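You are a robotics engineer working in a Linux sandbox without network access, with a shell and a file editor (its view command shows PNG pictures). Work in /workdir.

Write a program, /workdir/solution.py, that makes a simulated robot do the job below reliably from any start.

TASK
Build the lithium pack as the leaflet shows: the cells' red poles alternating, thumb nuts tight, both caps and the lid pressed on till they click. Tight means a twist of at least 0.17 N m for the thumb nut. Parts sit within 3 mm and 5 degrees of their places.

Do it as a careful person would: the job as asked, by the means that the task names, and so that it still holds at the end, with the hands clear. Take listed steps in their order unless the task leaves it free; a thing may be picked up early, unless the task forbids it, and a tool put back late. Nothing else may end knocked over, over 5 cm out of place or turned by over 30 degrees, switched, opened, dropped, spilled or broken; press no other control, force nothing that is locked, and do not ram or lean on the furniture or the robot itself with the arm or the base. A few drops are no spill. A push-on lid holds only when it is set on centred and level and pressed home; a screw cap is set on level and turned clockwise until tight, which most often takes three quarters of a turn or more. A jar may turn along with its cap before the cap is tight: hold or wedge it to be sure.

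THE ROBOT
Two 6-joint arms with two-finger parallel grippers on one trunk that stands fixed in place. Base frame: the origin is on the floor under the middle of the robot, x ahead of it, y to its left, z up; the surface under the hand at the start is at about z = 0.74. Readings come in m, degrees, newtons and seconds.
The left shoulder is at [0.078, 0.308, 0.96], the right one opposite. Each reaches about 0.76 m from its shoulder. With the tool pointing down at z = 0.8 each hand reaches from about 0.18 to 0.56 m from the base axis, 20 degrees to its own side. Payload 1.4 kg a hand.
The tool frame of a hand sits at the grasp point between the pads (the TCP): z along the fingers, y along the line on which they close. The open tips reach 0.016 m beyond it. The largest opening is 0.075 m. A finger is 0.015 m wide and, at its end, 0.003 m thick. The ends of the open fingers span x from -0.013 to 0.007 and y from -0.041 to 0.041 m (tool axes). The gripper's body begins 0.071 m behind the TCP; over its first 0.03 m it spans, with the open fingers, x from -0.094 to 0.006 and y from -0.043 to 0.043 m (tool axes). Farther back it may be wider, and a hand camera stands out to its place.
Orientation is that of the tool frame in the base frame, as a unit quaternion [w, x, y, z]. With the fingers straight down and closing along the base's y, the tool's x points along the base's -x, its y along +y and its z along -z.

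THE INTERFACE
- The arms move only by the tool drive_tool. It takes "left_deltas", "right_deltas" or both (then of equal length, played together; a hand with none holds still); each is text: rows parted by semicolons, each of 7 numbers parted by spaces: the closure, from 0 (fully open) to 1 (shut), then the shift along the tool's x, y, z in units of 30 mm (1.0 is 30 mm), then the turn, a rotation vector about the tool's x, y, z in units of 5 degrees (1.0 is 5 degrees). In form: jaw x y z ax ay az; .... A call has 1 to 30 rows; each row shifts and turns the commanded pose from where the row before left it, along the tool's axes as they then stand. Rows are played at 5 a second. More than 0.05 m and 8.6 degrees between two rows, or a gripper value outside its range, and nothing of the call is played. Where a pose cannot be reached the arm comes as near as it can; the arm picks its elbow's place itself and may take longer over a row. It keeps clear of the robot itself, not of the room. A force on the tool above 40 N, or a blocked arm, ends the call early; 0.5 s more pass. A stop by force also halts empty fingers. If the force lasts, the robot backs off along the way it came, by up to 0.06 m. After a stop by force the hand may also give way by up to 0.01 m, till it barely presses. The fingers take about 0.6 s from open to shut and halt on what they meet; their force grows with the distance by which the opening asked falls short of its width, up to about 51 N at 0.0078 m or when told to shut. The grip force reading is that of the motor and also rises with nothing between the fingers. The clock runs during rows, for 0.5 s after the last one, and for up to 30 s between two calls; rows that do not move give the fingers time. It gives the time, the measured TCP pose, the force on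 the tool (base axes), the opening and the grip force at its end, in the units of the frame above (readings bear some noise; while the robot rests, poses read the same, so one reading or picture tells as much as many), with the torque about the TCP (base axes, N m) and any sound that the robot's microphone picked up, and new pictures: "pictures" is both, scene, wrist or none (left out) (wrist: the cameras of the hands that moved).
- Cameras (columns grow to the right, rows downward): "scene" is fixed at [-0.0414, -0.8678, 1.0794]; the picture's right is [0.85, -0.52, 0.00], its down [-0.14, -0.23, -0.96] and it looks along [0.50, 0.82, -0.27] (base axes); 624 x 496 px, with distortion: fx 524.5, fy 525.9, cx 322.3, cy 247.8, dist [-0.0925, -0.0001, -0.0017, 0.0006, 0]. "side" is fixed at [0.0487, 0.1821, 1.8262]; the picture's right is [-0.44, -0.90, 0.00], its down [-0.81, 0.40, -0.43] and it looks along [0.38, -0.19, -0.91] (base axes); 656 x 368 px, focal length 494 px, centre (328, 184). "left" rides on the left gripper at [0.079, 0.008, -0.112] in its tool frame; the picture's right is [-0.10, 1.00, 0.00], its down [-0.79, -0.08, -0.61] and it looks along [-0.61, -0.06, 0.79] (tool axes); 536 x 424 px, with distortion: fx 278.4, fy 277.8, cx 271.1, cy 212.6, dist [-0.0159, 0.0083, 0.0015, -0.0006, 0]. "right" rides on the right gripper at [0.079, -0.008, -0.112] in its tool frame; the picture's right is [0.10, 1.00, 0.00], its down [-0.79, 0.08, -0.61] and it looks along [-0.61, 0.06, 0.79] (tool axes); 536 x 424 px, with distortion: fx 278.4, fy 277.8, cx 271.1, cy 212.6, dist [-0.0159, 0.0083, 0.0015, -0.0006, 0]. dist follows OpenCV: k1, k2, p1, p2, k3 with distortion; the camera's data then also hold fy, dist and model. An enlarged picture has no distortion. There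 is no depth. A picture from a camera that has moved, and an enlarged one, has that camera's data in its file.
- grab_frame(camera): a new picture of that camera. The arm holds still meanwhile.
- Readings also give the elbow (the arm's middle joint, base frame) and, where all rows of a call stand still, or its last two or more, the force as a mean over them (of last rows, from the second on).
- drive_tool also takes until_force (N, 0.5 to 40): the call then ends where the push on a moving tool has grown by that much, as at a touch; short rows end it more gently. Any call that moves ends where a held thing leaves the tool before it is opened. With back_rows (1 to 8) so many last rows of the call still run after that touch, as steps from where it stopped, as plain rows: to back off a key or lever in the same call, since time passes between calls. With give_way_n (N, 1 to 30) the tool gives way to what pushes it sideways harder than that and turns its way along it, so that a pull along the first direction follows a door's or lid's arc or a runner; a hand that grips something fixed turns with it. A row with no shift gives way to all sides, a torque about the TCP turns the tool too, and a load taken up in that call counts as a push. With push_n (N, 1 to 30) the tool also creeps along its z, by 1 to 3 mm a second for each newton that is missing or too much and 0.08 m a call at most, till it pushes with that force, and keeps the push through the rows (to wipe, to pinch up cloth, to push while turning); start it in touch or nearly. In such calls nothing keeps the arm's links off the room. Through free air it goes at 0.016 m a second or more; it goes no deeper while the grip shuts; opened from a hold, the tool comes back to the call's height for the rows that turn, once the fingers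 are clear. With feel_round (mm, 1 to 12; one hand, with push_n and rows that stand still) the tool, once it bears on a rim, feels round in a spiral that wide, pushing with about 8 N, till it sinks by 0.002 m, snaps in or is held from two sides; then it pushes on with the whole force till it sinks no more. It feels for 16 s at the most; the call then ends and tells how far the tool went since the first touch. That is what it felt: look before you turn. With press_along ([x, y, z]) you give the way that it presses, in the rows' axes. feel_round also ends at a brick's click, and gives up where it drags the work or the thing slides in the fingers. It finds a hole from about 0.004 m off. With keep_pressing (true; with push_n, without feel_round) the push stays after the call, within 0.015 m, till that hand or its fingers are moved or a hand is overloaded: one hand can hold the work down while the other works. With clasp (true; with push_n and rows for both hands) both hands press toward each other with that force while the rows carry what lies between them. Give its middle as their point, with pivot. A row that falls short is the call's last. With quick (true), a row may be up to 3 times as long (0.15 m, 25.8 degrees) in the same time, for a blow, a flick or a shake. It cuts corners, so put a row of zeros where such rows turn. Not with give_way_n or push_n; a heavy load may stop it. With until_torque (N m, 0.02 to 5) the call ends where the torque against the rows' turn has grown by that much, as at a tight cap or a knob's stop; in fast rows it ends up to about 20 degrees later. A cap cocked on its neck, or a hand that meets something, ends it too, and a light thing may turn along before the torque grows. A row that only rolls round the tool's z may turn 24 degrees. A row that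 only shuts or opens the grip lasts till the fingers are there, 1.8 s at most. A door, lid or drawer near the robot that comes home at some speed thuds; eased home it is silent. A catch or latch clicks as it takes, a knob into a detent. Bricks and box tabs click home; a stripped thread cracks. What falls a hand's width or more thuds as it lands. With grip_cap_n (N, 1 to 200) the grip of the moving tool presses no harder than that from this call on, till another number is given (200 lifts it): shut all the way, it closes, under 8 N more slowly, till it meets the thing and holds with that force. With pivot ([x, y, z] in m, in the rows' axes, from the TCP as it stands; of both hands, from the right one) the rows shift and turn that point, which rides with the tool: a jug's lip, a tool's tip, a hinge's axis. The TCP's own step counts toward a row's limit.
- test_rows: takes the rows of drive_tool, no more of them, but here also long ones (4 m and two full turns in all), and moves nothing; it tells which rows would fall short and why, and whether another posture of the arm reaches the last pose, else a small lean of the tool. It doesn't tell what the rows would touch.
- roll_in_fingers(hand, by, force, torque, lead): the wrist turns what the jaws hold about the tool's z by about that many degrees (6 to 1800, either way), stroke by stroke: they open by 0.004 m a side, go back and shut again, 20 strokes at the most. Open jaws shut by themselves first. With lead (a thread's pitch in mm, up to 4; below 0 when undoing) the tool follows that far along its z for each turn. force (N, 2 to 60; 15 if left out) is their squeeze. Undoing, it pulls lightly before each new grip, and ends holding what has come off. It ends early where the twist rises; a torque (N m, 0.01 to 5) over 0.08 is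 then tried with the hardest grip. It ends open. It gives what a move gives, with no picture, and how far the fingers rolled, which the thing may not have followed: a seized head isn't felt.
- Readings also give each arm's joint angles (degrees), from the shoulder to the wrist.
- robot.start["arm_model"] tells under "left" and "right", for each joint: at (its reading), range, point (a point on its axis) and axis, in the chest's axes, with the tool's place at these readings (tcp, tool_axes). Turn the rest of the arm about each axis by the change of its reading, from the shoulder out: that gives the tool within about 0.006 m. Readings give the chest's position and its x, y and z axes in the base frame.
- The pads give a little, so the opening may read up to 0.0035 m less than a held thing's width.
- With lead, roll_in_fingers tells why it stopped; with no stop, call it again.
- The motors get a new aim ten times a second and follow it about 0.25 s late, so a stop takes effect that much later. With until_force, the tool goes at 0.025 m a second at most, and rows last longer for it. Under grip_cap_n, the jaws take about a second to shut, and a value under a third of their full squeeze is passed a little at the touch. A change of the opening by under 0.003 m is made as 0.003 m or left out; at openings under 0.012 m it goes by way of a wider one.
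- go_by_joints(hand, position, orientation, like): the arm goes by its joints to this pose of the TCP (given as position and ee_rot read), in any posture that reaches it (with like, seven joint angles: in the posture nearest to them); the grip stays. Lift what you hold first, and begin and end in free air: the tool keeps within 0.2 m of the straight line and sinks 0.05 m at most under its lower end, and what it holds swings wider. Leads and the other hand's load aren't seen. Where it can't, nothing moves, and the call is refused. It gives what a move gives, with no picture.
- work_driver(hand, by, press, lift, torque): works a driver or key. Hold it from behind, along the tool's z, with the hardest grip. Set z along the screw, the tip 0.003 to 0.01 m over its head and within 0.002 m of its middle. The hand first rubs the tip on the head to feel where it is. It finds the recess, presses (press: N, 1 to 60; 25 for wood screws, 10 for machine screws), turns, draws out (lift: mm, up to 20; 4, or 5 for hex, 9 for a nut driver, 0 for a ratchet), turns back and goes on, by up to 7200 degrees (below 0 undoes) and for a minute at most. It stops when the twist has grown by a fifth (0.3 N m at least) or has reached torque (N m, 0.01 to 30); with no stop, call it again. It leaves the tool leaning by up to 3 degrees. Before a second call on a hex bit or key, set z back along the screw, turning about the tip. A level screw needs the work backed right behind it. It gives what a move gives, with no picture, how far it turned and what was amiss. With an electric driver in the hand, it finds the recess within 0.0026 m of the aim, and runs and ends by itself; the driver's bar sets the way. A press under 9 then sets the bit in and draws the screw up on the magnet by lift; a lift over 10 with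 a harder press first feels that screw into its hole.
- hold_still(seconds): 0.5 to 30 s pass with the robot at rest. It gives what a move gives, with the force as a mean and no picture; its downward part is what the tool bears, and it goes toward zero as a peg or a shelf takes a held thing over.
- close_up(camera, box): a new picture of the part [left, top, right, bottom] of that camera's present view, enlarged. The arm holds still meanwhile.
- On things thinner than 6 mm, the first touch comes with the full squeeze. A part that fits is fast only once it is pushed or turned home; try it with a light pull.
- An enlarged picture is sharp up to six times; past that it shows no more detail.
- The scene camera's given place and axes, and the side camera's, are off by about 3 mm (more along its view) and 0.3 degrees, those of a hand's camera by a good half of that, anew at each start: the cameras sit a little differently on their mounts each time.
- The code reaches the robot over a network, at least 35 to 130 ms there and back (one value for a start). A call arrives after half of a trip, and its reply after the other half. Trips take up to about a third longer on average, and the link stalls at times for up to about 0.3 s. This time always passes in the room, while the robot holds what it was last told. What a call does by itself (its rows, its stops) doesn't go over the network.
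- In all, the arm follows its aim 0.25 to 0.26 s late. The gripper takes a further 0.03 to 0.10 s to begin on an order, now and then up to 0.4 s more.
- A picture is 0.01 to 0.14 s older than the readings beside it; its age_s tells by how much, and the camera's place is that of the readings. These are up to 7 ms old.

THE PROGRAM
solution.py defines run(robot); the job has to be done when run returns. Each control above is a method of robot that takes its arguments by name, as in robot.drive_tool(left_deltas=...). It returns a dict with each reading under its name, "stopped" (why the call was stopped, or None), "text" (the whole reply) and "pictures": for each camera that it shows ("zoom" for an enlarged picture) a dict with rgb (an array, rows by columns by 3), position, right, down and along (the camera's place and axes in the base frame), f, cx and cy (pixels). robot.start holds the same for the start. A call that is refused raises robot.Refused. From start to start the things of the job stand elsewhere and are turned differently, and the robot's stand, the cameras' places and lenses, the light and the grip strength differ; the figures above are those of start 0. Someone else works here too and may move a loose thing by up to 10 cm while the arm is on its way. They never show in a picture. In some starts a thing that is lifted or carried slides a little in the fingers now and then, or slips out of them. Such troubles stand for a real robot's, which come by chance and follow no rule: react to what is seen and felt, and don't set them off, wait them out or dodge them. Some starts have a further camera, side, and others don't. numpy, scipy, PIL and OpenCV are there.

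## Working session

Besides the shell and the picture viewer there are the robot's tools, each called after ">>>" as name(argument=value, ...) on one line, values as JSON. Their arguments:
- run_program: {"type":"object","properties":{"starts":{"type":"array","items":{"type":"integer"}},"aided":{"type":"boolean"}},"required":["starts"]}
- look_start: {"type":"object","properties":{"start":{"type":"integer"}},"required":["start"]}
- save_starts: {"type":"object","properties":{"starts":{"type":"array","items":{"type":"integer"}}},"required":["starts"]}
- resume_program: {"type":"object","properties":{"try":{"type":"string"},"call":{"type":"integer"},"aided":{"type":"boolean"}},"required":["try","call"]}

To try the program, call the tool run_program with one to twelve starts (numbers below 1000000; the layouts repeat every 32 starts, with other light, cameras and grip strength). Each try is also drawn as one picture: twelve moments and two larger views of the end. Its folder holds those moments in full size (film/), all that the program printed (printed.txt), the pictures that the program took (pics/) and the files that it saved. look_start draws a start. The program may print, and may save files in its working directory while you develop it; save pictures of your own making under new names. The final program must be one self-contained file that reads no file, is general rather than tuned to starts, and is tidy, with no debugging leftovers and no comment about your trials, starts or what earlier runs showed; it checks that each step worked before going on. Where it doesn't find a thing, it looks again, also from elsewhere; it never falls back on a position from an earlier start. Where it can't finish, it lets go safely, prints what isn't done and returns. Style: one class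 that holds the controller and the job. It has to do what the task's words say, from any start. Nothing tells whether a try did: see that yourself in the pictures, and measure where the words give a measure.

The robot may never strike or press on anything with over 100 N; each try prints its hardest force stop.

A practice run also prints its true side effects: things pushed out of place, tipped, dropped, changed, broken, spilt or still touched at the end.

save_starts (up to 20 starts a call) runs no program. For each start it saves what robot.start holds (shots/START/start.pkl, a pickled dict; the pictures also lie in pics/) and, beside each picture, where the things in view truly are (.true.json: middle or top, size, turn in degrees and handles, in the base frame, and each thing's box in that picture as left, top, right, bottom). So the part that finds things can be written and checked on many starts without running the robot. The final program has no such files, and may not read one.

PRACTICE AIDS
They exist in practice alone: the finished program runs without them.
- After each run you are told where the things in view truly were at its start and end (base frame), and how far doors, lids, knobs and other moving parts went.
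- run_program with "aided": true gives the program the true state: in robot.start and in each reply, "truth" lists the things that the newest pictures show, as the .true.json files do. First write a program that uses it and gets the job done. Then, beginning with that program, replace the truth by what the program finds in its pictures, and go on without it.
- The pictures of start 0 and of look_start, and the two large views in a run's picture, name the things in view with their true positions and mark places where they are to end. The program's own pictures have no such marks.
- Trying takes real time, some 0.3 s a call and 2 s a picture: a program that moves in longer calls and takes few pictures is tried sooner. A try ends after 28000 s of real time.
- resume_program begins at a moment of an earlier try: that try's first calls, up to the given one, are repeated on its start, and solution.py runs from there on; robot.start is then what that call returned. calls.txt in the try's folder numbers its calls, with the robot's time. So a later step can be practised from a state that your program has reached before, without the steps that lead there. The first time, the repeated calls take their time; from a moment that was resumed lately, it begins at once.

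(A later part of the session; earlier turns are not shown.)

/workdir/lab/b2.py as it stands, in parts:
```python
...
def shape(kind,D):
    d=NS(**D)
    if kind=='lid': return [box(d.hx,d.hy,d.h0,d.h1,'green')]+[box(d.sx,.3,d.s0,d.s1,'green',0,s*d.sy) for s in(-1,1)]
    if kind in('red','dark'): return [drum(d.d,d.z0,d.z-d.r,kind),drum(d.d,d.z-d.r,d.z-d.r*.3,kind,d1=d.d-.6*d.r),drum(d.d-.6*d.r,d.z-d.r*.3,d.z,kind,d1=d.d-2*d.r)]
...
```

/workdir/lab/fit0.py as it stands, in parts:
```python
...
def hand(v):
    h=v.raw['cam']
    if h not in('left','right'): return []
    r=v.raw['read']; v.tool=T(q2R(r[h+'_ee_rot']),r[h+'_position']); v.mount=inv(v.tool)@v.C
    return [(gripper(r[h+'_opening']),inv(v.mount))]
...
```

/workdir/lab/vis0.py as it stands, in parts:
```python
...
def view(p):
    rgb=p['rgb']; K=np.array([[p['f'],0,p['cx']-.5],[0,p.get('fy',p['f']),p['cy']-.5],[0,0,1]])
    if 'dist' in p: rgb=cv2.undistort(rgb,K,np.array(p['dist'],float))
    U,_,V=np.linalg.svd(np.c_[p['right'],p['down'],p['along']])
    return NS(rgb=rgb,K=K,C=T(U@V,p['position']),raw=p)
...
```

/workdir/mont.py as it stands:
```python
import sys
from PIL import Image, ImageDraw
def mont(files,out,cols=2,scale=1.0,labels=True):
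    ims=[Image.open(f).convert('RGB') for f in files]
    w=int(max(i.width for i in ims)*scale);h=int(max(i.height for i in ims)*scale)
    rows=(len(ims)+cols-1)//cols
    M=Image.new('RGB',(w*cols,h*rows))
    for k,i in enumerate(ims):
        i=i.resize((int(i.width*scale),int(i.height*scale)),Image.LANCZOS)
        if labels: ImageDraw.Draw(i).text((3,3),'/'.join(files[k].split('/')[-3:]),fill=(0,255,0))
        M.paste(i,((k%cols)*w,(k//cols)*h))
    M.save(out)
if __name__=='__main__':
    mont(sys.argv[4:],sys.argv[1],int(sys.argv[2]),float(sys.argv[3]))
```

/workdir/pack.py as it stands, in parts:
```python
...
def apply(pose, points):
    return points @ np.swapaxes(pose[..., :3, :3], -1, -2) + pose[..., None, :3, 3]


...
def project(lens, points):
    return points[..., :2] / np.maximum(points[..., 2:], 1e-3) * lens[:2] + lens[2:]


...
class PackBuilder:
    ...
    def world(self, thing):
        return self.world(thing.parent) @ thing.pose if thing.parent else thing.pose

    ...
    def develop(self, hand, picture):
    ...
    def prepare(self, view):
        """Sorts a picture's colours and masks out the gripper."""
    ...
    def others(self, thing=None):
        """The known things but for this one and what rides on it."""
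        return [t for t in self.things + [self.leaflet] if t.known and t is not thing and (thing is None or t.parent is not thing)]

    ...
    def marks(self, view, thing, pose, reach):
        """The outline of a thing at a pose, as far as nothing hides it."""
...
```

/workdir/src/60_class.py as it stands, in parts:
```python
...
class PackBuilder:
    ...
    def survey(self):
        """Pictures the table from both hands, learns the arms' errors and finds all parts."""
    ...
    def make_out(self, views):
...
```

>>> run_program(starts=[0,1])

```text
start 0: the program ran to its end; ended at 42 s after 28 calls; force stops 0; side effects: none; picture: runs/009_start0/film.png
truly, at the start (base frame, m): cell case middle [0.519, -0.096, 0.774], turned -17.0 degrees; lithium cell middle [0.314, 0.438, 0.798], turned 137.0 degrees; lithium cell middle [0.318, 0.1, 0.798], turned 85.0 degrees; lithium cell middle [0.332, 0.303, 0.798], turned 111.0 degrees; lithium cell middle [0.652, 0.307, 0.798], turned -144.0 degrees; air spacer middle [0.462, 0.273, 0.779], turned -89.0 degrees; air spacer middle [0.464, 0.218, 0.779], turned -89.0 degrees; air spacer middle [0.465, 0.163, 0.779], turned -89.0 degrees; bus bar middle [0.314, -0.076, 0.747], turned -120.0 degrees; bus bar middle [0.366, -0.344, 0.747], turned -146.0 degrees; bus bar middle [0.457, -0.28, 0.747], turned 169.0 degrees; thumb nut middle [0.483, 0.092, 0.752], turned 167.0 degrees; thumb nut middle [0.467, -0.342, 0.752], turned 57.0 degrees; thumb nut middle [0.293, -0.362, 0.752], turned 134.0 degrees; thumb nut middle [0.375, 0.0, 0.752], turned 110.0 degrees; thumb nut middle [0.288, -0.212, 0.752], turned -7.0 degrees
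truly, at the end (base frame, m): cell case middle [0.519, -0.096, 0.774], turned -17.0 degrees; lithium cell middle [0.314, 0.438, 0.798], turned 137.0 degrees; lithium cell middle [0.318, 0.1, 0.798], turned 85.0 degrees; lithium cell middle [0.332, 0.303, 0.798], turned 111.0 degrees; lithium cell middle [0.652, 0.307, 0.798], turned -144.0 degrees; air spacer middle [0.462, 0.273, 0.779], turned -89.0 degrees; air spacer middle [0.464, 0.218, 0.779], turned -89.0 degrees; air spacer middle [0.465, 0.163, 0.779], turned -89.0 degrees; bus bar middle [0.314, -0.076, 0.747], turned -120.0 degrees; bus bar middle [0.366, -0.344, 0.747], turned -146.0 degrees; bus bar middle [0.457, -0.28, 0.747], turned 169.0 degrees; thumb nut middle [0.483, 0.092, 0.752], turned 167.0 degrees; thumb nut middle [0.467, -0.342, 0.752], turned 57.0 degrees; thumb nut middle [0.293, -0.362, 0.752], turned 134.0 degrees; thumb nut middle [0.375, 0.0, 0.752], turned 110.0 degrees; thumb nut middle [0.288, -0.212, 0.752], turned -7.0 degrees

start 1: the program ran to its end; ended at 44 s after 28 calls; force stops 0; side effects: none; picture: runs/009_start1/film.png
truly, at the start (base frame, m): cell case middle [0.284, 0.125, 0.774], turned 180.0 degrees; lithium cell middle [0.244, -0.002, 0.798], turned -102.0 degrees; lithium cell middle [0.223, 0.246, 0.798], turned 171.0 degrees; lithium cell middle [0.285, 0.439, 0.798], turned 52.0 degrees; lithium cell middle [0.461, 0.119, 0.798], turned -127.0 degrees; air spacer middle [0.491, 0.404, 0.779], turned -111.0 degrees; air spacer middle [0.471, 0.352, 0.779], turned -111.0 degrees; air spacer middle [0.452, 0.301, 0.779], turned -111.0 degrees; bus bar middle [0.286, -0.232, 0.747], turned 93.0 degrees; bus bar middle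 [0.214, -0.129, 0.747], turned 112.0 degrees; bus bar middle [0.225, -0.386, 0.747], turned 169.0 degrees; thumb nut middle [0.527, -0.006, 0.752], turned -96.0 degrees; thumb nut middle [0.52, -0.209, 0.752], turned 101.0 degrees; thumb nut middle [0.281, -0.308, 0.752], turned 80.0 degrees; thumb nut middle [0.386, 0.026, 0.752], turned -173.0 degrees; thumb nut middle [0.455, -0.104, 0.752], turned 110.0 degrees
truly, at the end (base frame, m): cell case middle [0.284, 0.125, 0.774], turned 180.0 degrees; lithium cell middle [0.244, -0.002, 0.798], turned -102.0 degrees; lithium cell middle [0.223, 0.246, 0.798], turned 171.0 degrees; lithium cell middle [0.285, 0.439, 0.798], turned 52.0 degrees; lithium cell middle [0.461, 0.119, 0.798], turned -127.0 degrees; air spacer middle [0.491, 0.404, 0.779], turned -111.0 degrees; air spacer middle [0.471, 0.352, 0.779], turned -111.0 degrees; air spacer middle [0.452, 0.301, 0.779], turned -111.0 degrees; bus bar middle [0.286, -0.232, 0.747], turned 93.0 degrees; bus bar middle [0.214, -0.129, 0.747], turned 112.0 degrees; bus bar middle [0.225, -0.386, 0.747], turned 169.0 degrees; thumb nut middle [0.527, -0.006, 0.752], turned -96.0 degrees; thumb nut middle [0.52, -0.209, 0.752], turned 101.0 degrees; thumb nut middle [0.281, -0.308, 0.752], turned 80.0 degrees; thumb nut middle [0.386, 0.026, 0.752], turned -173.0 degrees; thumb nut middle [0.455, -0.104, 0.752], turned 110.0 degrees
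```

```bash
cd /workdir && ls runs/009_start0 runs/009_start0/pics | head -50 && python3 mont.py tmp/m.png 4 0.8 runs/009_start0/pics/*.png
```

```text
runs/009_start0:
calls.txt
film
film.png
pics
printed.txt
solution.py
survey.pkl

runs/009_start0/pics:
000_left.json
000_left.png
000_right.json
000_right.png
000_scene.json
000_scene.png
000_side.json
000_side.png
005_left.json
005_left.png
007_left.json
007_left.png
009_left.json
009_left.png
012_left.json
012_left.png
014_left.json
014_left.png
017_left.json
017_left.png
020_right.json
020_right.png
023_right.json
023_right.png
025_right.json
025_right.png
028_right.json
028_right.png
030_right.json
030_right.png
033_right.json
033_right.png
```

View /workdir/tmp/m.png

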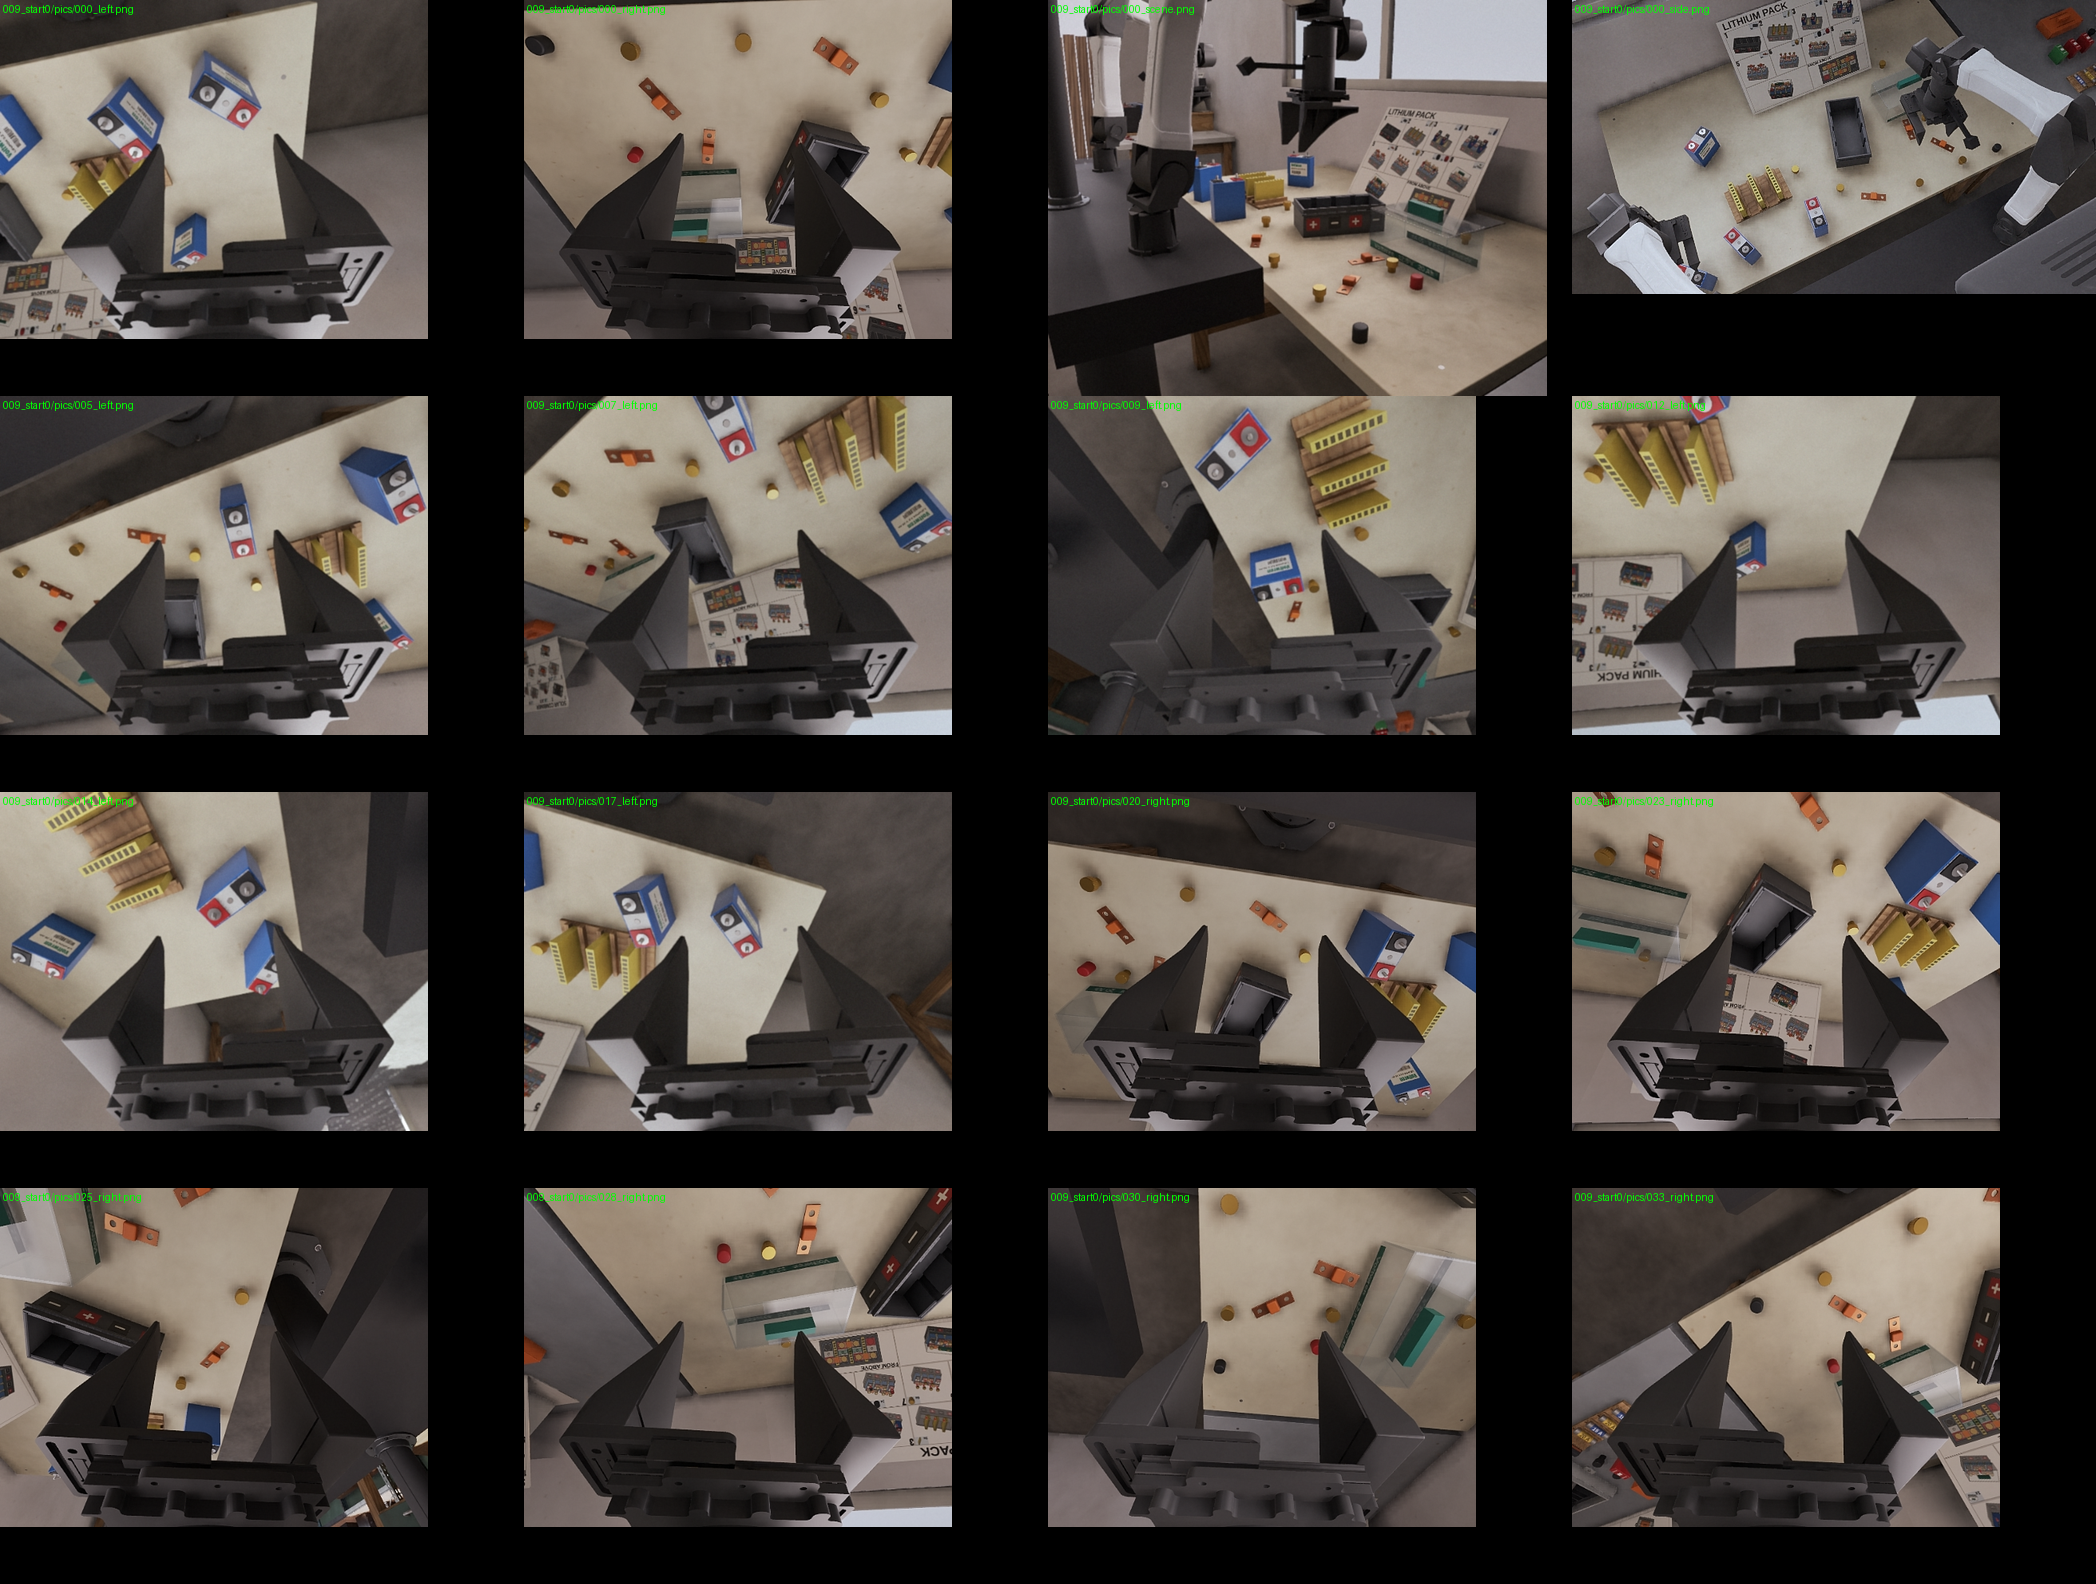

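```bash
cd /workdir && cat > off.py <<'EOF'
"""offline helpers: run make_out on saved surveys, draw overlays"""
import os; os.environ['OPENBLAS_NUM_THREADS']='1'
import sys, pickle, json, time, glob, types
sys.path.insert(0,'/workdir')
import numpy as np, cv2, pack
from pack import *
from PIL import Image
KIND={'cell case':'case','lithium cell':'cell','air spacer':'spacer','bus bar':'bar','thumb nut':'nut'}
def truth(k):
    t=json.load(open(f'/workdir/shots/{k%32}/pics/000_scene.true.json'))
    return t
def load(path,cls=pack.PackBuilder):
    start,pics=pickle.load(open(path,'rb'))
    b=cls(types.SimpleNamespace(start=start))
    views=[]
    for name,p,op in pics:
        h=b.hands[name=='right']; h.opening=op
        views.append(b.develop(h,p))
    return b,views
def overlay(b,view,scale=1.5,prep=True,things=None):
    if prep: b.prepare(view)
    img=cv2.resize(view.raw,None,fx=scale,fy=scale,interpolation=cv2.INTER_CUBIC).copy()
    fingers=Record(name="fingers", kind="fingers", parent=view.hand, pose=np.eye(4), columns=None)
    for t in (things or b.others())+[fingers]:
        pose=inv(view.hand.camera)@b.world(t)
        if pose[2,3]<0.02: continue
        m=b.marks(view,t,pose,1)
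        if m is None: continue
        px=(project(view.lens,apply(pose,m.points))+0.5)*scale-0.5
        col=(0,255,0) if t in view.seen else (255,0,255)
        for (x,y),s in zip(px,m.sharp):
            cv2.circle(img,(int(round(x*16)),int(round(y*16))),10 if s else 4,col if s else (0,200,255),-1,cv2.LINE_AA,4)
    return img
def sheet(imgs,cols,path):
    h=max(i.shape[0] for i in imgs); w=max(i.shape[1] for i in imgs)
    rows=-(-len(imgs)//cols); out=np.zeros((rows*h,cols*w,3),np.uint8)
    for n,i in enumerate(imgs):
        out[n//cols*h:n//cols*h+i.shape[0],n%cols*w:n%cols*w+i.shape[1]]=i
    Image.fromarray(out).save(path)
def yaw(p): return np.degrees(np.arctan2(p[1,0],p[0,0]))
EOF
cat shots/0/pics/000_scene.true.json | head -c 700
```

```text
{"time_s": 0.0, "things": [{"name": "cell case", "centre": [0.519, -0.096, 0.774], "size": [0.203, 0.105, 0.068], "yaw": -17.0, "tilt": 0, "foot_top_z": [0.74, 0.808], "box": [305, 242, 425, 298]}, {"name": "lithium cell", "centre": [0.314, 0.438, 0.798], "size": [0.036, 0.08, 0.115], "yaw": 137.0, "tilt": 0, "foot_top_z": [0.74, 0.855], "box": [174, 196, 189, 242]}, {"name": "lithium cell", "centre": [0.318, 0.1, 0.798], "size": [0.036, 0.08, 0.115], "yaw": 85.0, "tilt": 0, "foot_top_z": [0.74, 0.855], "box": [201, 217, 248, 279]}, {"name": "lithium cell", "centre": [0.332, 0.303, 0.798], "size": [0.036, 0.08, 0.115], "yaw": 111.0, "tilt": 0, "foot_top_z": [0.74, 0.855], "box": [181, 199, 2
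```

```bash
cd /workdir && cat >> off.py <<'EOF'
def report(b,k,verbose=True):
    T=truth(k)['things']; out=[]; worst=0
    for t in b.things:
        if not t.known: out.append(f'{t.name}:MISSING'); continue
        p=b.world(t); c=[x for x in T if KIND.get(x['name'])==t.kind]
        if not c: out.append(f'{t.name}:({p[0,3]:.3f},{p[1,3]:.3f},{yaw(p):.0f})'); continue
        x=min(c,key=lambda x:norm(np.array(x['centre'][:2])-p[:2,3])); d=(p[:2,3]-x['centre'][:2])*1000
        per=180 if t.kind in('bar','spacer') else 360
        dy=0 if t.kind=='nut' else (yaw(p)-x['yaw']+per/2)%per-per/2
        if norm(d)>25: out.append(f'{t.name}:?({p[0,3]:.3f},{p[1,3]:.3f})')
        elif verbose or norm(d)>5 or abs(dy)>3: out.append(f'{t.name}:[{d[0]:.0f},{d[1]:.0f},{dy:.0f}]')
    l=b.leaflet.pose; out.append(f'leaflet({l[0,3]:.3f},{l[1,3]:.3f},{yaw(l):.0f})')
    return ' '.join(out)
EOF
cat > t1.py <<'EOF'
from off import *
path=sys.argv[1]; k=int(path.split('start')[1].split('/')[0])
b,views=load(path+'/survey.pkl')
t=time.time(); b.make_out(views); print('time',time.time()-t)
print(report(b,k))
for h in b.hands: print(h.name,np.round(h.errors[:6]/DEG,2),np.round(h.errors[SAG]/DEG,2),np.round(h.errors[STAND]/np.repeat([MM,DEG],3),1),np.round(h.errors[MOUNT]/np.repeat([MM,DEG],3),2), h.white)
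sheet([overlay(b,v,1)[:340] for v in views],3,'tmp/m.png')
EOF
python3 t1.py runs/009_start0
```

```text
time 6.682809829711914
case 0:[12,5,0] rack 1:(0.473,0.222,92) cell 2:[8,3,1] cell 3:[10,2,0] cell 4:[6,3,1] cell 5:MISSING lid 6:(0.575,-0.320,91) spacer 7:[9,4,1] spacer 8:[8,4,1] spacer 9:[8,4,1] bar 10:[12,2,0] bar 11:[14,5,1] bar 12:[15,3,0] nut 13:[14,2,0] nut 14:[15,2,0] nut 15:[11,3,0] nut 16:[10,4,0] nut 17:[14,5,0] nut 18:?(0.716,-0.314) red cap 19:(0.476,-0.407,0) black cap 20:(0.156,0.433,-0) leaflet(0.685,0.150,16)
left [-0.03 -0.12 -0.31 -2.41  0.8  -3.67] [0.   0.04 0.04 0.65 1.04 0.  ] [-2.4 -2.6 -1.9 -0.1 -0.6  0.1] [ 0.35  0.42 -0.49 -0.04 -0.18  0.07] [177. 169. 153.]
right [ 0.12  0.4   0.64 -0.61  1.93 -6.71] [0.   0.08 0.06 0.58 1.04 0.  ] [15.9 -6.3  0.6  0.  -1.2 -0.1] [-0.8   1.28  0.65 -0.12  0.04  0.05] [169. 155. 138.]
```

View /workdir/tmp/m.png

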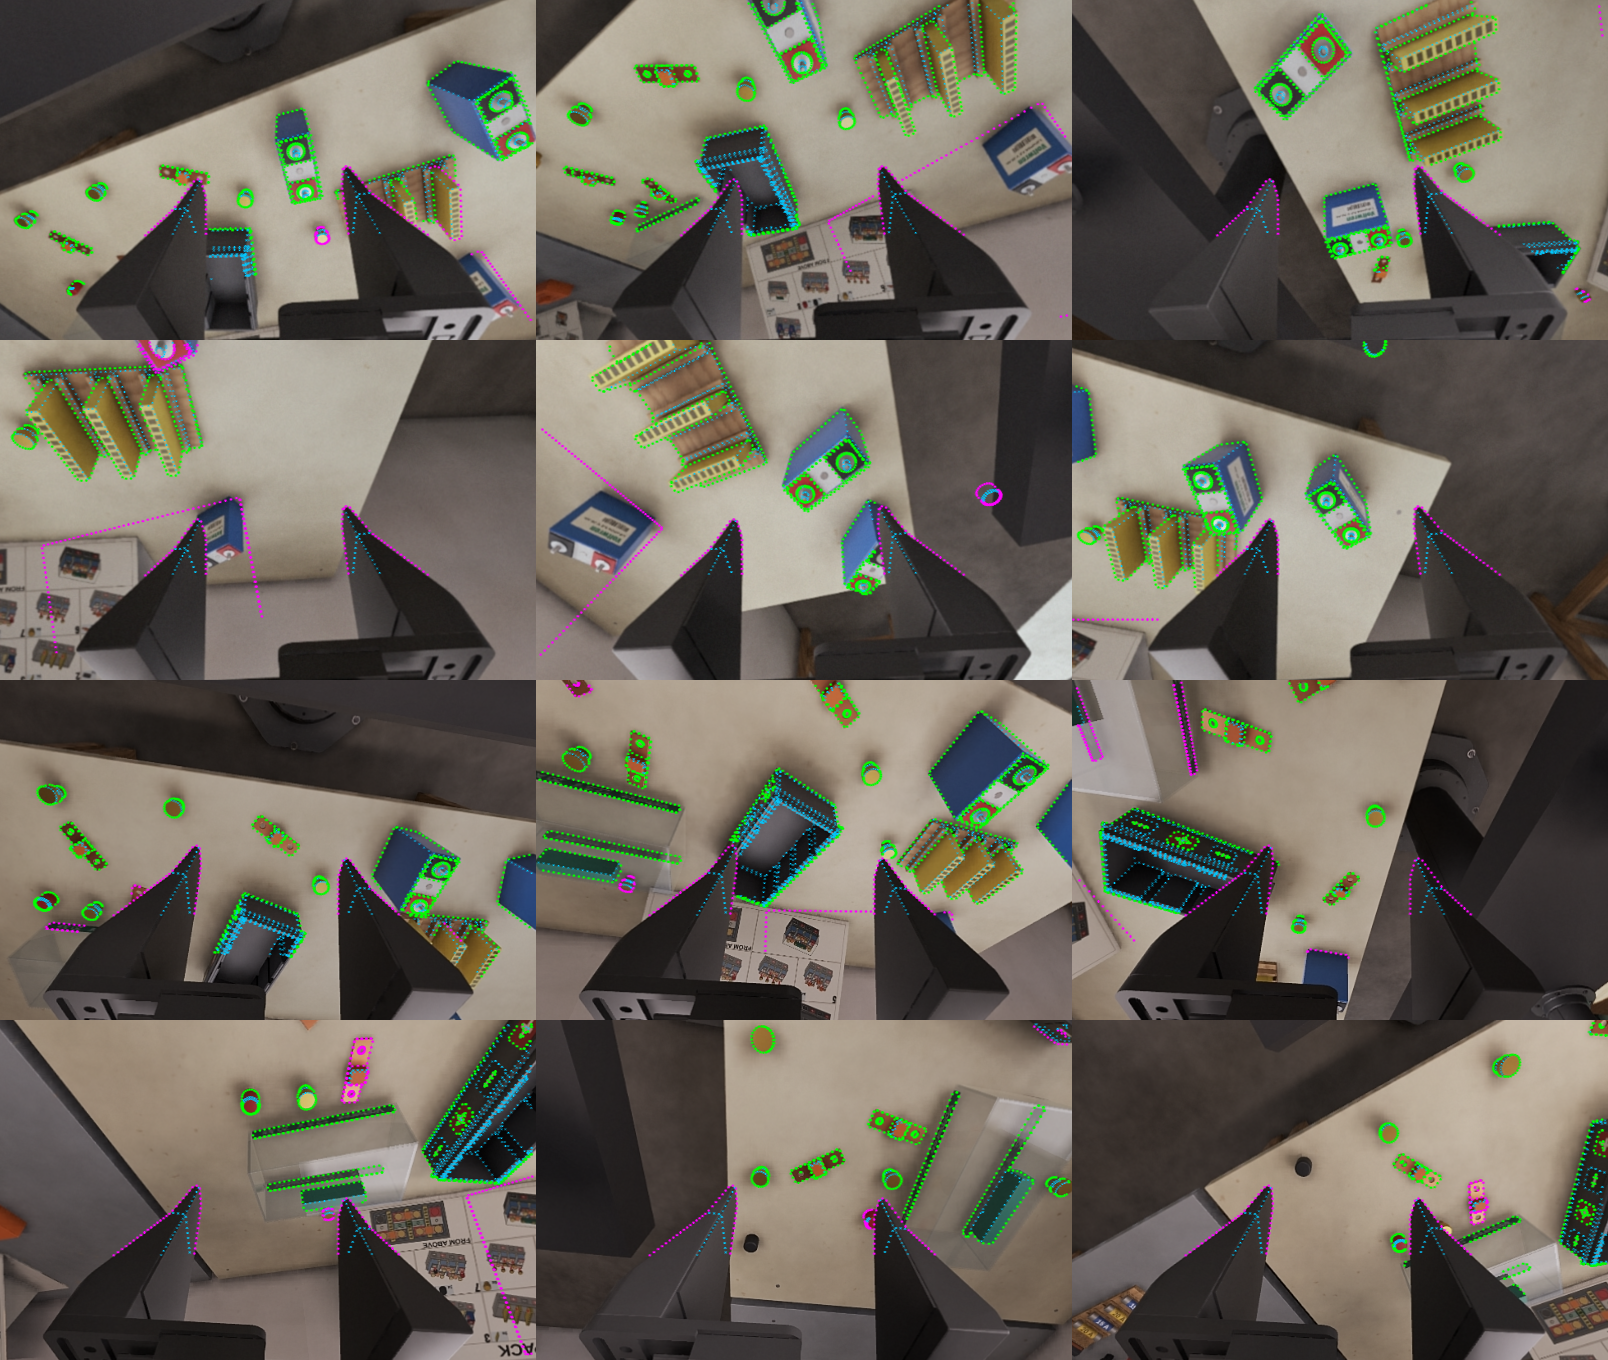

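>>> run_program(starts=[2,3,4,5,6,7,8])

```text
start 2: the program ran to its end; ended at 44 s after 28 calls; force stops 0; side effects: none; picture: runs/010_start2/film.png
truly, at the start (base frame, m): cell case middle [0.459, 0.048, 0.774], turned -89.0 degrees; lithium cell middle [0.325, 0.456, 0.798], turned -109.0 degrees; lithium cell middle [0.405, 0.311, 0.798], turned -118.0 degrees; lithium cell middle [0.32, 0.29, 0.798], turned -168.0 degrees; lithium cell middle [0.303, 0.156, 0.798], turned -16.0 degrees; air spacer middle [0.542, 0.364, 0.779], turned -100.0 degrees; air spacer middle [0.532, 0.31, 0.779], turned -100.0 degrees; air spacer middle [0.523, 0.256, 0.779], turned -100.0 degrees; bus bar middle [0.405, -0.21, 0.747], turned 25.0 degrees; bus bar middle [0.307, -0.228, 0.747], turned 3.0 degrees; bus bar middle [0.297, -0.401, 0.747], turned 33.0 degrees; thumb nut middle [0.607, 0.076, 0.752], turned 154.0 degrees; thumb nut middle [0.417, -0.276, 0.752], turned -150.0 degrees; thumb nut middle [0.557, 0.13, 0.752], turned -137.0 degrees; thumb nut middle [0.441, -0.117, 0.752], turned -164.0 degrees; thumb nut middle [0.373, -0.098, 0.752], turned 178.0 degrees
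truly, at the end (base frame, m): cell case middle [0.459, 0.048, 0.774], turned -89.0 degrees; lithium cell middle [0.325, 0.456, 0.798], turned -109.0 degrees; lithium cell middle [0.405, 0.311, 0.798], turned -118.0 degrees; lithium cell middle [0.32, 0.29, 0.798], turned -168.0 degrees; lithium cell middle [0.303, 0.156, 0.798], turned -16.0 degrees; air spacer middle [0.542, 0.364, 0.779], turned -100.0 degrees; air spacer middle [0.532, 0.31, 0.779], turned -100.0 degrees; air spacer middle [0.523, 0.256, 0.779], turned -100.0 degrees; bus bar middle [0.405, -0.21, 0.747], turned 25.0 degrees; bus bar middle [0.307, -0.228, 0.747], turned 3.0 degrees; bus bar middle [0.297, -0.401, 0.747], turned 33.0 degrees; thumb nut middle [0.607, 0.076, 0.752], turned 154.0 degrees; thumb nut middle [0.417, -0.276, 0.752], turned -150.0 degrees; thumb nut middle [0.557, 0.13, 0.752], turned -137.0 degrees; thumb nut middle [0.441, -0.117, 0.752], turned -164.0 degrees; thumb nut middle [0.373, -0.098, 0.752], turned 178.0 degrees

start 3: the program ran to its end; ended at 44 s after 28 calls; force stops 0; side effects: none; picture: runs/010_start3/film.png
truly, at the start (base frame, m): cell case middle [0.521, 0.017, 0.774], turned -100.0 degrees; lithium cell middle [0.541, 0.179, 0.798], turned -66.0 degrees; lithium cell middle [0.36, 0.255, 0.798], turned 103.0 degrees; lithium cell middle [0.543, 0.476, 0.798], turned -39.0 degrees; lithium cell middle [0.372, 0.405, 0.798], turned -161.0 degrees; air spacer middle [0.529, 0.381, 0.779], turned -85.0 degrees; air spacer middle [0.533, 0.326, 0.779], turned -85.0 degrees; air spacer middle [0.538, 0.271, 0.779], turned -85.0 degrees; bus bar middle [0.343, -0.092, 0.747], turned -27.0 degrees; bus bar middle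 [0.419, -0.515, 0.747], turned -129.0 degrees; bus bar middle [0.293, -0.396, 0.747], turned -170.0 degrees; thumb nut middle [0.419, 0.167, 0.752], turned 12.0 degrees; thumb nut middle [0.487, -0.164, 0.752], turned -9.0 degrees; thumb nut middle [0.439, -0.19, 0.752], turned 100.0 degrees; thumb nut middle [0.291, -0.267, 0.752], turned -121.0 degrees; thumb nut middle [0.639, -0.216, 0.752], turned 49.0 degrees
truly, at the end (base frame, m): cell case middle [0.521, 0.017, 0.774], turned -100.0 degrees; lithium cell middle [0.541, 0.179, 0.798], turned -66.0 degrees; lithium cell middle [0.36, 0.255, 0.798], turned 103.0 degrees; lithium cell middle [0.543, 0.476, 0.798], turned -39.0 degrees; lithium cell middle [0.372, 0.405, 0.798], turned -161.0 degrees; air spacer middle [0.529, 0.381, 0.779], turned -85.0 degrees; air spacer middle [0.533, 0.326, 0.779], turned -85.0 degrees; air spacer middle [0.538, 0.271, 0.779], turned -85.0 degrees; bus bar middle [0.343, -0.092, 0.747], turned -27.0 degrees; bus bar middle [0.419, -0.515, 0.747], turned -129.0 degrees; bus bar middle [0.293, -0.396, 0.747], turned -170.0 degrees; thumb nut middle [0.419, 0.167, 0.752], turned 12.0 degrees; thumb nut middle [0.487, -0.164, 0.752], turned -9.0 degrees; thumb nut middle [0.439, -0.19, 0.752], turned 100.0 degrees; thumb nut middle [0.291, -0.267, 0.752], turned -121.0 degrees; thumb nut middle [0.639, -0.216, 0.752], turned 49.0 degrees

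start 4: the program ran to its end; ended at 44 s after 28 calls; force stops 0; side effects: none; picture: runs/010_start4/film.png
truly, at the start (base frame, m): cell case middle [0.34, 0.124, 0.774], turned 70.0 degrees; lithium cell middle [0.457, 0.495, 0.798], turned -79.0 degrees; lithium cell middle [0.308, 0.318, 0.798], turned 81.0 degrees; lithium cell middle [0.206, 0.313, 0.798], turned 17.0 degrees; lithium cell middle [0.233, 0.504, 0.798], turned -110.0 degrees; air spacer middle [0.508, 0.409, 0.779], turned -91.0 degrees; air spacer middle [0.507, 0.354, 0.779], turned -91.0 degrees; air spacer middle [0.506, 0.299, 0.779], turned -91.0 degrees; bus bar middle [0.342, -0.136, 0.747], turned 106.0 degrees; bus bar middle [0.274, -0.342, 0.747], turned 121.0 degrees; bus bar middle [0.206, -0.175, 0.747], turned 94.0 degrees; thumb nut middle [0.236, -0.11, 0.752], turned 97.0 degrees; thumb nut middle [0.291, -0.202, 0.752], turned 111.0 degrees; thumb nut middle [0.362, -0.039, 0.752], turned -112.0 degrees; thumb nut middle [0.269, -0.043, 0.752], turned -66.0 degrees; thumb nut middle [0.183, -0.047, 0.752], turned -47.0 degrees
truly, at the end (base frame, m): cell case middle [0.34, 0.124, 0.774], turned 70.0 degrees; lithium cell middle [0.457, 0.495, 0.798], turned -79.0 degrees; lithium cell middle [0.308, 0.318, 0.798], turned 81.0 degrees; lithium cell middle [0.206, 0.313, 0.798], turned 17.0 degrees; lithium cell middle [0.233, 0.504, 0.798], turned -110.0 degrees; air spacer middle [0.508, 0.409, 0.779], turned -91.0 degrees; air spacer middle [0.507, 0.354, 0.779], turned -91.0 degrees; air spacer middle [0.506, 0.299, 0.779], turned -91.0 degrees; bus bar middle [0.342, -0.136, 0.747], turned 106.0 degrees; bus bar middle [0.274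, -0.342, 0.747], turned 121.0 degrees; bus bar middle [0.206, -0.175, 0.747], turned 94.0 degrees; thumb nut middle [0.236, -0.11, 0.752], turned 97.0 degrees; thumb nut middle [0.291, -0.202, 0.752], turned 111.0 degrees; thumb nut middle [0.362, -0.039, 0.752], turned -112.0 degrees; thumb nut middle [0.269, -0.043, 0.752], turned -66.0 degrees; thumb nut middle [0.482, 0.015, 0.752], turned 172.0 degrees

start 5: the program ran to its end; ended at 45 s after 28 calls; force stops 0; side effects: none; picture: runs/010_start5/film.png
truly, at the start (base frame, m): cell case middle [0.55, -0.065, 0.774], turned 81.0 degrees; lithium cell middle [0.368, 0.01, 0.798], turned -133.0 degrees; lithium cell middle [0.376, 0.119, 0.798], turned 175.0 degrees; lithium cell middle [0.553, 0.365, 0.798], turned 60.0 degrees; lithium cell middle [0.483, 0.255, 0.798], turned 30.0 degrees; air spacer middle [0.698, 0.24, 0.779], turned -106.0 degrees; air spacer middle [0.684, 0.187, 0.779], turned -106.0 degrees; air spacer middle [0.669, 0.134, 0.779], turned -106.0 degrees; bus bar middle [0.357, -0.219, 0.747], turned -133.0 degrees; bus bar middle [0.352, -0.107, 0.747], turned 140.0 degrees; bus bar middle [0.362, -0.519, 0.747], turned 42.0 degrees; thumb nut middle [0.485, -0.379, 0.752], turned 116.0 degrees; thumb nut middle [0.438, -0.068, 0.752], turned -70.0 degrees; thumb nut middle [0.407, -0.311, 0.752], turned 123.0 degrees; thumb nut middle [0.622, -0.207, 0.752], turned 54.0 degrees; thumb nut middle [0.338, -0.341, 0.752], turned -139.0 degrees
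truly, at the end (base frame, m): cell case middle [0.55, -0.065, 0.774], turned 81.0 degrees; lithium cell middle [0.368, 0.01, 0.798], turned -133.0 degrees; lithium cell middle [0.376, 0.119, 0.798], turned 175.0 degrees; lithium cell middle [0.553, 0.365, 0.798], turned 60.0 degrees; lithium cell middle [0.483, 0.255, 0.798], turned 30.0 degrees; air spacer middle [0.698, 0.24, 0.779], turned -106.0 degrees; air spacer middle [0.684, 0.187, 0.779], turned -106.0 degrees; air spacer middle [0.669, 0.134, 0.779], turned -106.0 degrees; bus bar middle [0.357, -0.219, 0.747], turned -133.0 degrees; bus bar middle [0.352, -0.107, 0.747], turned 140.0 degrees; bus bar middle [0.362, -0.519, 0.747], turned 42.0 degrees; thumb nut middle [0.485, -0.379, 0.752], turned 116.0 degrees; thumb nut middle [0.438, -0.068, 0.752], turned -70.0 degrees; thumb nut middle [0.407, -0.311, 0.752], turned 123.0 degrees; thumb nut middle [0.622, -0.207, 0.752], turned 54.0 degrees; thumb nut middle [0.338, -0.341, 0.752], turned -139.0 degrees

start 6: the program ran to its end; ended at 43 s after 28 calls; force stops 0; side effects: none; picture: runs/010_start6/film.png
truly, at the start (base frame, m): cell case middle [0.389, 0.156, 0.774], turned 178.0 degrees; lithium cell middle [0.529, 0.55, 0.798], turned -70.0 degrees; lithium cell middle [0.359, 0.263, 0.798], turned -75.0 degrees; lithium cell middle [0.424, 0.556, 0.798], turned -70.0 degrees; lithium cell middle [0.379, 0.394, 0.798], turned 105.0 degrees; air spacer middle [0.598, 0.387, 0.779], turned -111.0 degrees; air spacer middle [0.579, 0.336, 0.779], turned -111.0 degrees; air spacer middle [0.56, 0.284, 0.779], turned -111.0 degrees; bus bar middle [0.651, -0.027, 0.747], turned -100.0 degrees; bus bar middle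 [0.438, 0.013, 0.747], turned -112.0 degrees; bus bar middle [0.338, -0.321, 0.747], turned 93.0 degrees; thumb nut middle [0.542, 0.077, 0.752], turned 153.0 degrees; thumb nut middle [0.572, -0.297, 0.752], turned 121.0 degrees; thumb nut middle [0.533, -0.005, 0.752], turned -163.0 degrees; thumb nut middle [0.329, -0.004, 0.752], turned -15.0 degrees; thumb nut middle [0.353, -0.244, 0.752], turned -6.0 degrees
truly, at the end (base frame, m): cell case middle [0.389, 0.156, 0.774], turned 178.0 degrees; lithium cell middle [0.529, 0.55, 0.798], turned -70.0 degrees; lithium cell middle [0.359, 0.263, 0.798], turned -75.0 degrees; lithium cell middle [0.424, 0.556, 0.798], turned -70.0 degrees; lithium cell middle [0.379, 0.394, 0.798], turned 105.0 degrees; air spacer middle [0.598, 0.387, 0.779], turned -111.0 degrees; air spacer middle [0.579, 0.336, 0.779], turned -111.0 degrees; air spacer middle [0.56, 0.284, 0.779], turned -111.0 degrees; bus bar middle [0.651, -0.027, 0.747], turned -100.0 degrees; bus bar middle [0.438, 0.013, 0.747], turned -112.0 degrees; bus bar middle [0.338, -0.321, 0.747], turned 93.0 degrees; thumb nut middle [0.542, 0.077, 0.752], turned 153.0 degrees; thumb nut middle [0.572, -0.297, 0.752], turned 121.0 degrees; thumb nut middle [0.533, -0.005, 0.752], turned -163.0 degrees; thumb nut middle [0.329, -0.004, 0.752], turned -15.0 degrees; thumb nut middle [0.353, -0.244, 0.752], turned -6.0 degrees

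start 7: the program ran to its end; ended at 47 s after 28 calls; force stops 0; side effects: none; picture: runs/010_start7/film.png
truly, at the start (base frame, m): cell case middle [0.513, -0.045, 0.774], turned -8.0 degrees; lithium cell middle [0.327, 0.13, 0.798], turned 41.0 degrees; lithium cell middle [0.463, 0.106, 0.798], turned -127.0 degrees; lithium cell middle [0.382, 0.237, 0.798], turned -113.0 degrees; lithium cell middle [0.408, 0.492, 0.798], turned -135.0 degrees; air spacer middle [0.517, 0.317, 0.779], turned -79.0 degrees; air spacer middle [0.527, 0.263, 0.779], turned -79.0 degrees; air spacer middle [0.537, 0.209, 0.779], turned -79.0 degrees; bus bar middle [0.314, -0.213, 0.747], turned 89.0 degrees; bus bar middle [0.596, -0.191, 0.747], turned -104.0 degrees; bus bar middle [0.302, -0.317, 0.747], turned -103.0 degrees; thumb nut middle [0.393, -0.375, 0.752], turned -161.0 degrees; thumb nut middle [0.304, 0.012, 0.752], turned 11.0 degrees; thumb nut middle [0.377, -0.087, 0.752], turned -97.0 degrees; thumb nut middle [0.361, -0.304, 0.752], turned 121.0 degrees; thumb nut middle [0.373, -0.449, 0.752], turned -79.0 degrees
truly, at the end (base frame, m): cell case middle [0.513, -0.045, 0.774], turned -8.0 degrees; lithium cell middle [0.327, 0.13, 0.798], turned 41.0 degrees; lithium cell middle [0.463, 0.106, 0.798], turned -127.0 degrees; lithium cell middle [0.382, 0.237, 0.798], turned -113.0 degrees; lithium cell middle [0.408, 0.492, 0.798], turned -135.0 degrees; air spacer middle [0.517, 0.317, 0.779], turned -79.0 degrees; air spacer middle [0.527, 0.263, 0.779], turned -79.0 degrees; air spacer middle [0.537, 0.209, 0.779], turned -79.0 degrees; bus bar middle [0.314, -0.213, 0.747], turned 89.0 degrees; bus bar middle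 [0.596, -0.191, 0.747], turned -104.0 degrees; bus bar middle [0.302, -0.317, 0.747], turned -103.0 degrees; thumb nut middle [0.393, -0.375, 0.752], turned -161.0 degrees; thumb nut middle [0.304, 0.012, 0.752], turned 11.0 degrees; thumb nut middle [0.377, -0.087, 0.752], turned -97.0 degrees; thumb nut middle [0.361, -0.304, 0.752], turned 121.0 degrees; thumb nut middle [0.373, -0.449, 0.752], turned -79.0 degrees

start 8: the program ran to its end; ended at 44 s after 28 calls; force stops 0; side effects: none; picture: runs/010_start8/film.png
truly, at the start (base frame, m): cell case middle [0.548, -0.013, 0.774], turned -94.0 degrees; lithium cell middle [0.359, -0.016, 0.798], turned -138.0 degrees; lithium cell middle [0.478, 0.143, 0.798], turned 82.0 degrees; lithium cell middle [0.65, 0.11, 0.798], turned 177.0 degrees; lithium cell middle [0.449, 0.28, 0.798], turned -13.0 degrees; air spacer middle [0.611, 0.33, 0.779], turned -60.0 degrees; air spacer middle [0.638, 0.282, 0.779], turned -60.0 degrees; air spacer middle [0.665, 0.234, 0.779], turned -60.0 degrees; bus bar middle [0.438, -0.058, 0.747], turned -108.0 degrees; bus bar middle [0.405, -0.32, 0.747], turned 13.0 degrees; bus bar middle [0.49, -0.317, 0.747], turned -94.0 degrees; thumb nut middle [0.45, 0.027, 0.752], turned -140.0 degrees; thumb nut middle [0.41, -0.427, 0.752], turned -103.0 degrees; thumb nut middle [0.347, -0.408, 0.752], turned 150.0 degrees; thumb nut middle [0.688, -0.085, 0.752], turned -50.0 degrees; thumb nut middle [0.352, -0.188, 0.752], turned 92.0 degrees
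truly, at the end (base frame, m): cell case middle [0.548, -0.013, 0.774], turned -94.0 degrees; lithium cell middle [0.359, -0.016, 0.798], turned -138.0 degrees; lithium cell middle [0.478, 0.143, 0.798], turned 82.0 degrees; lithium cell middle [0.65, 0.11, 0.798], turned 177.0 degrees; lithium cell middle [0.449, 0.28, 0.798], turned -13.0 degrees; air spacer middle [0.611, 0.33, 0.779], turned -60.0 degrees; air spacer middle [0.638, 0.282, 0.779], turned -60.0 degrees; air spacer middle [0.665, 0.234, 0.779], turned -60.0 degrees; bus bar middle [0.438, -0.058, 0.747], turned -108.0 degrees; bus bar middle [0.405, -0.32, 0.747], turned 13.0 degrees; bus bar middle [0.49, -0.317, 0.747], turned -94.0 degrees; thumb nut middle [0.45, 0.027, 0.752], turned -140.0 degrees; thumb nut middle [0.41, -0.427, 0.752], turned -103.0 degrees; thumb nut middle [0.347, -0.408, 0.752], turned 150.0 degrees; thumb nut middle [0.688, -0.085, 0.752], turned -50.0 degrees; thumb nut middle [0.352, -0.188, 0.752], turned 92.0 degrees
```

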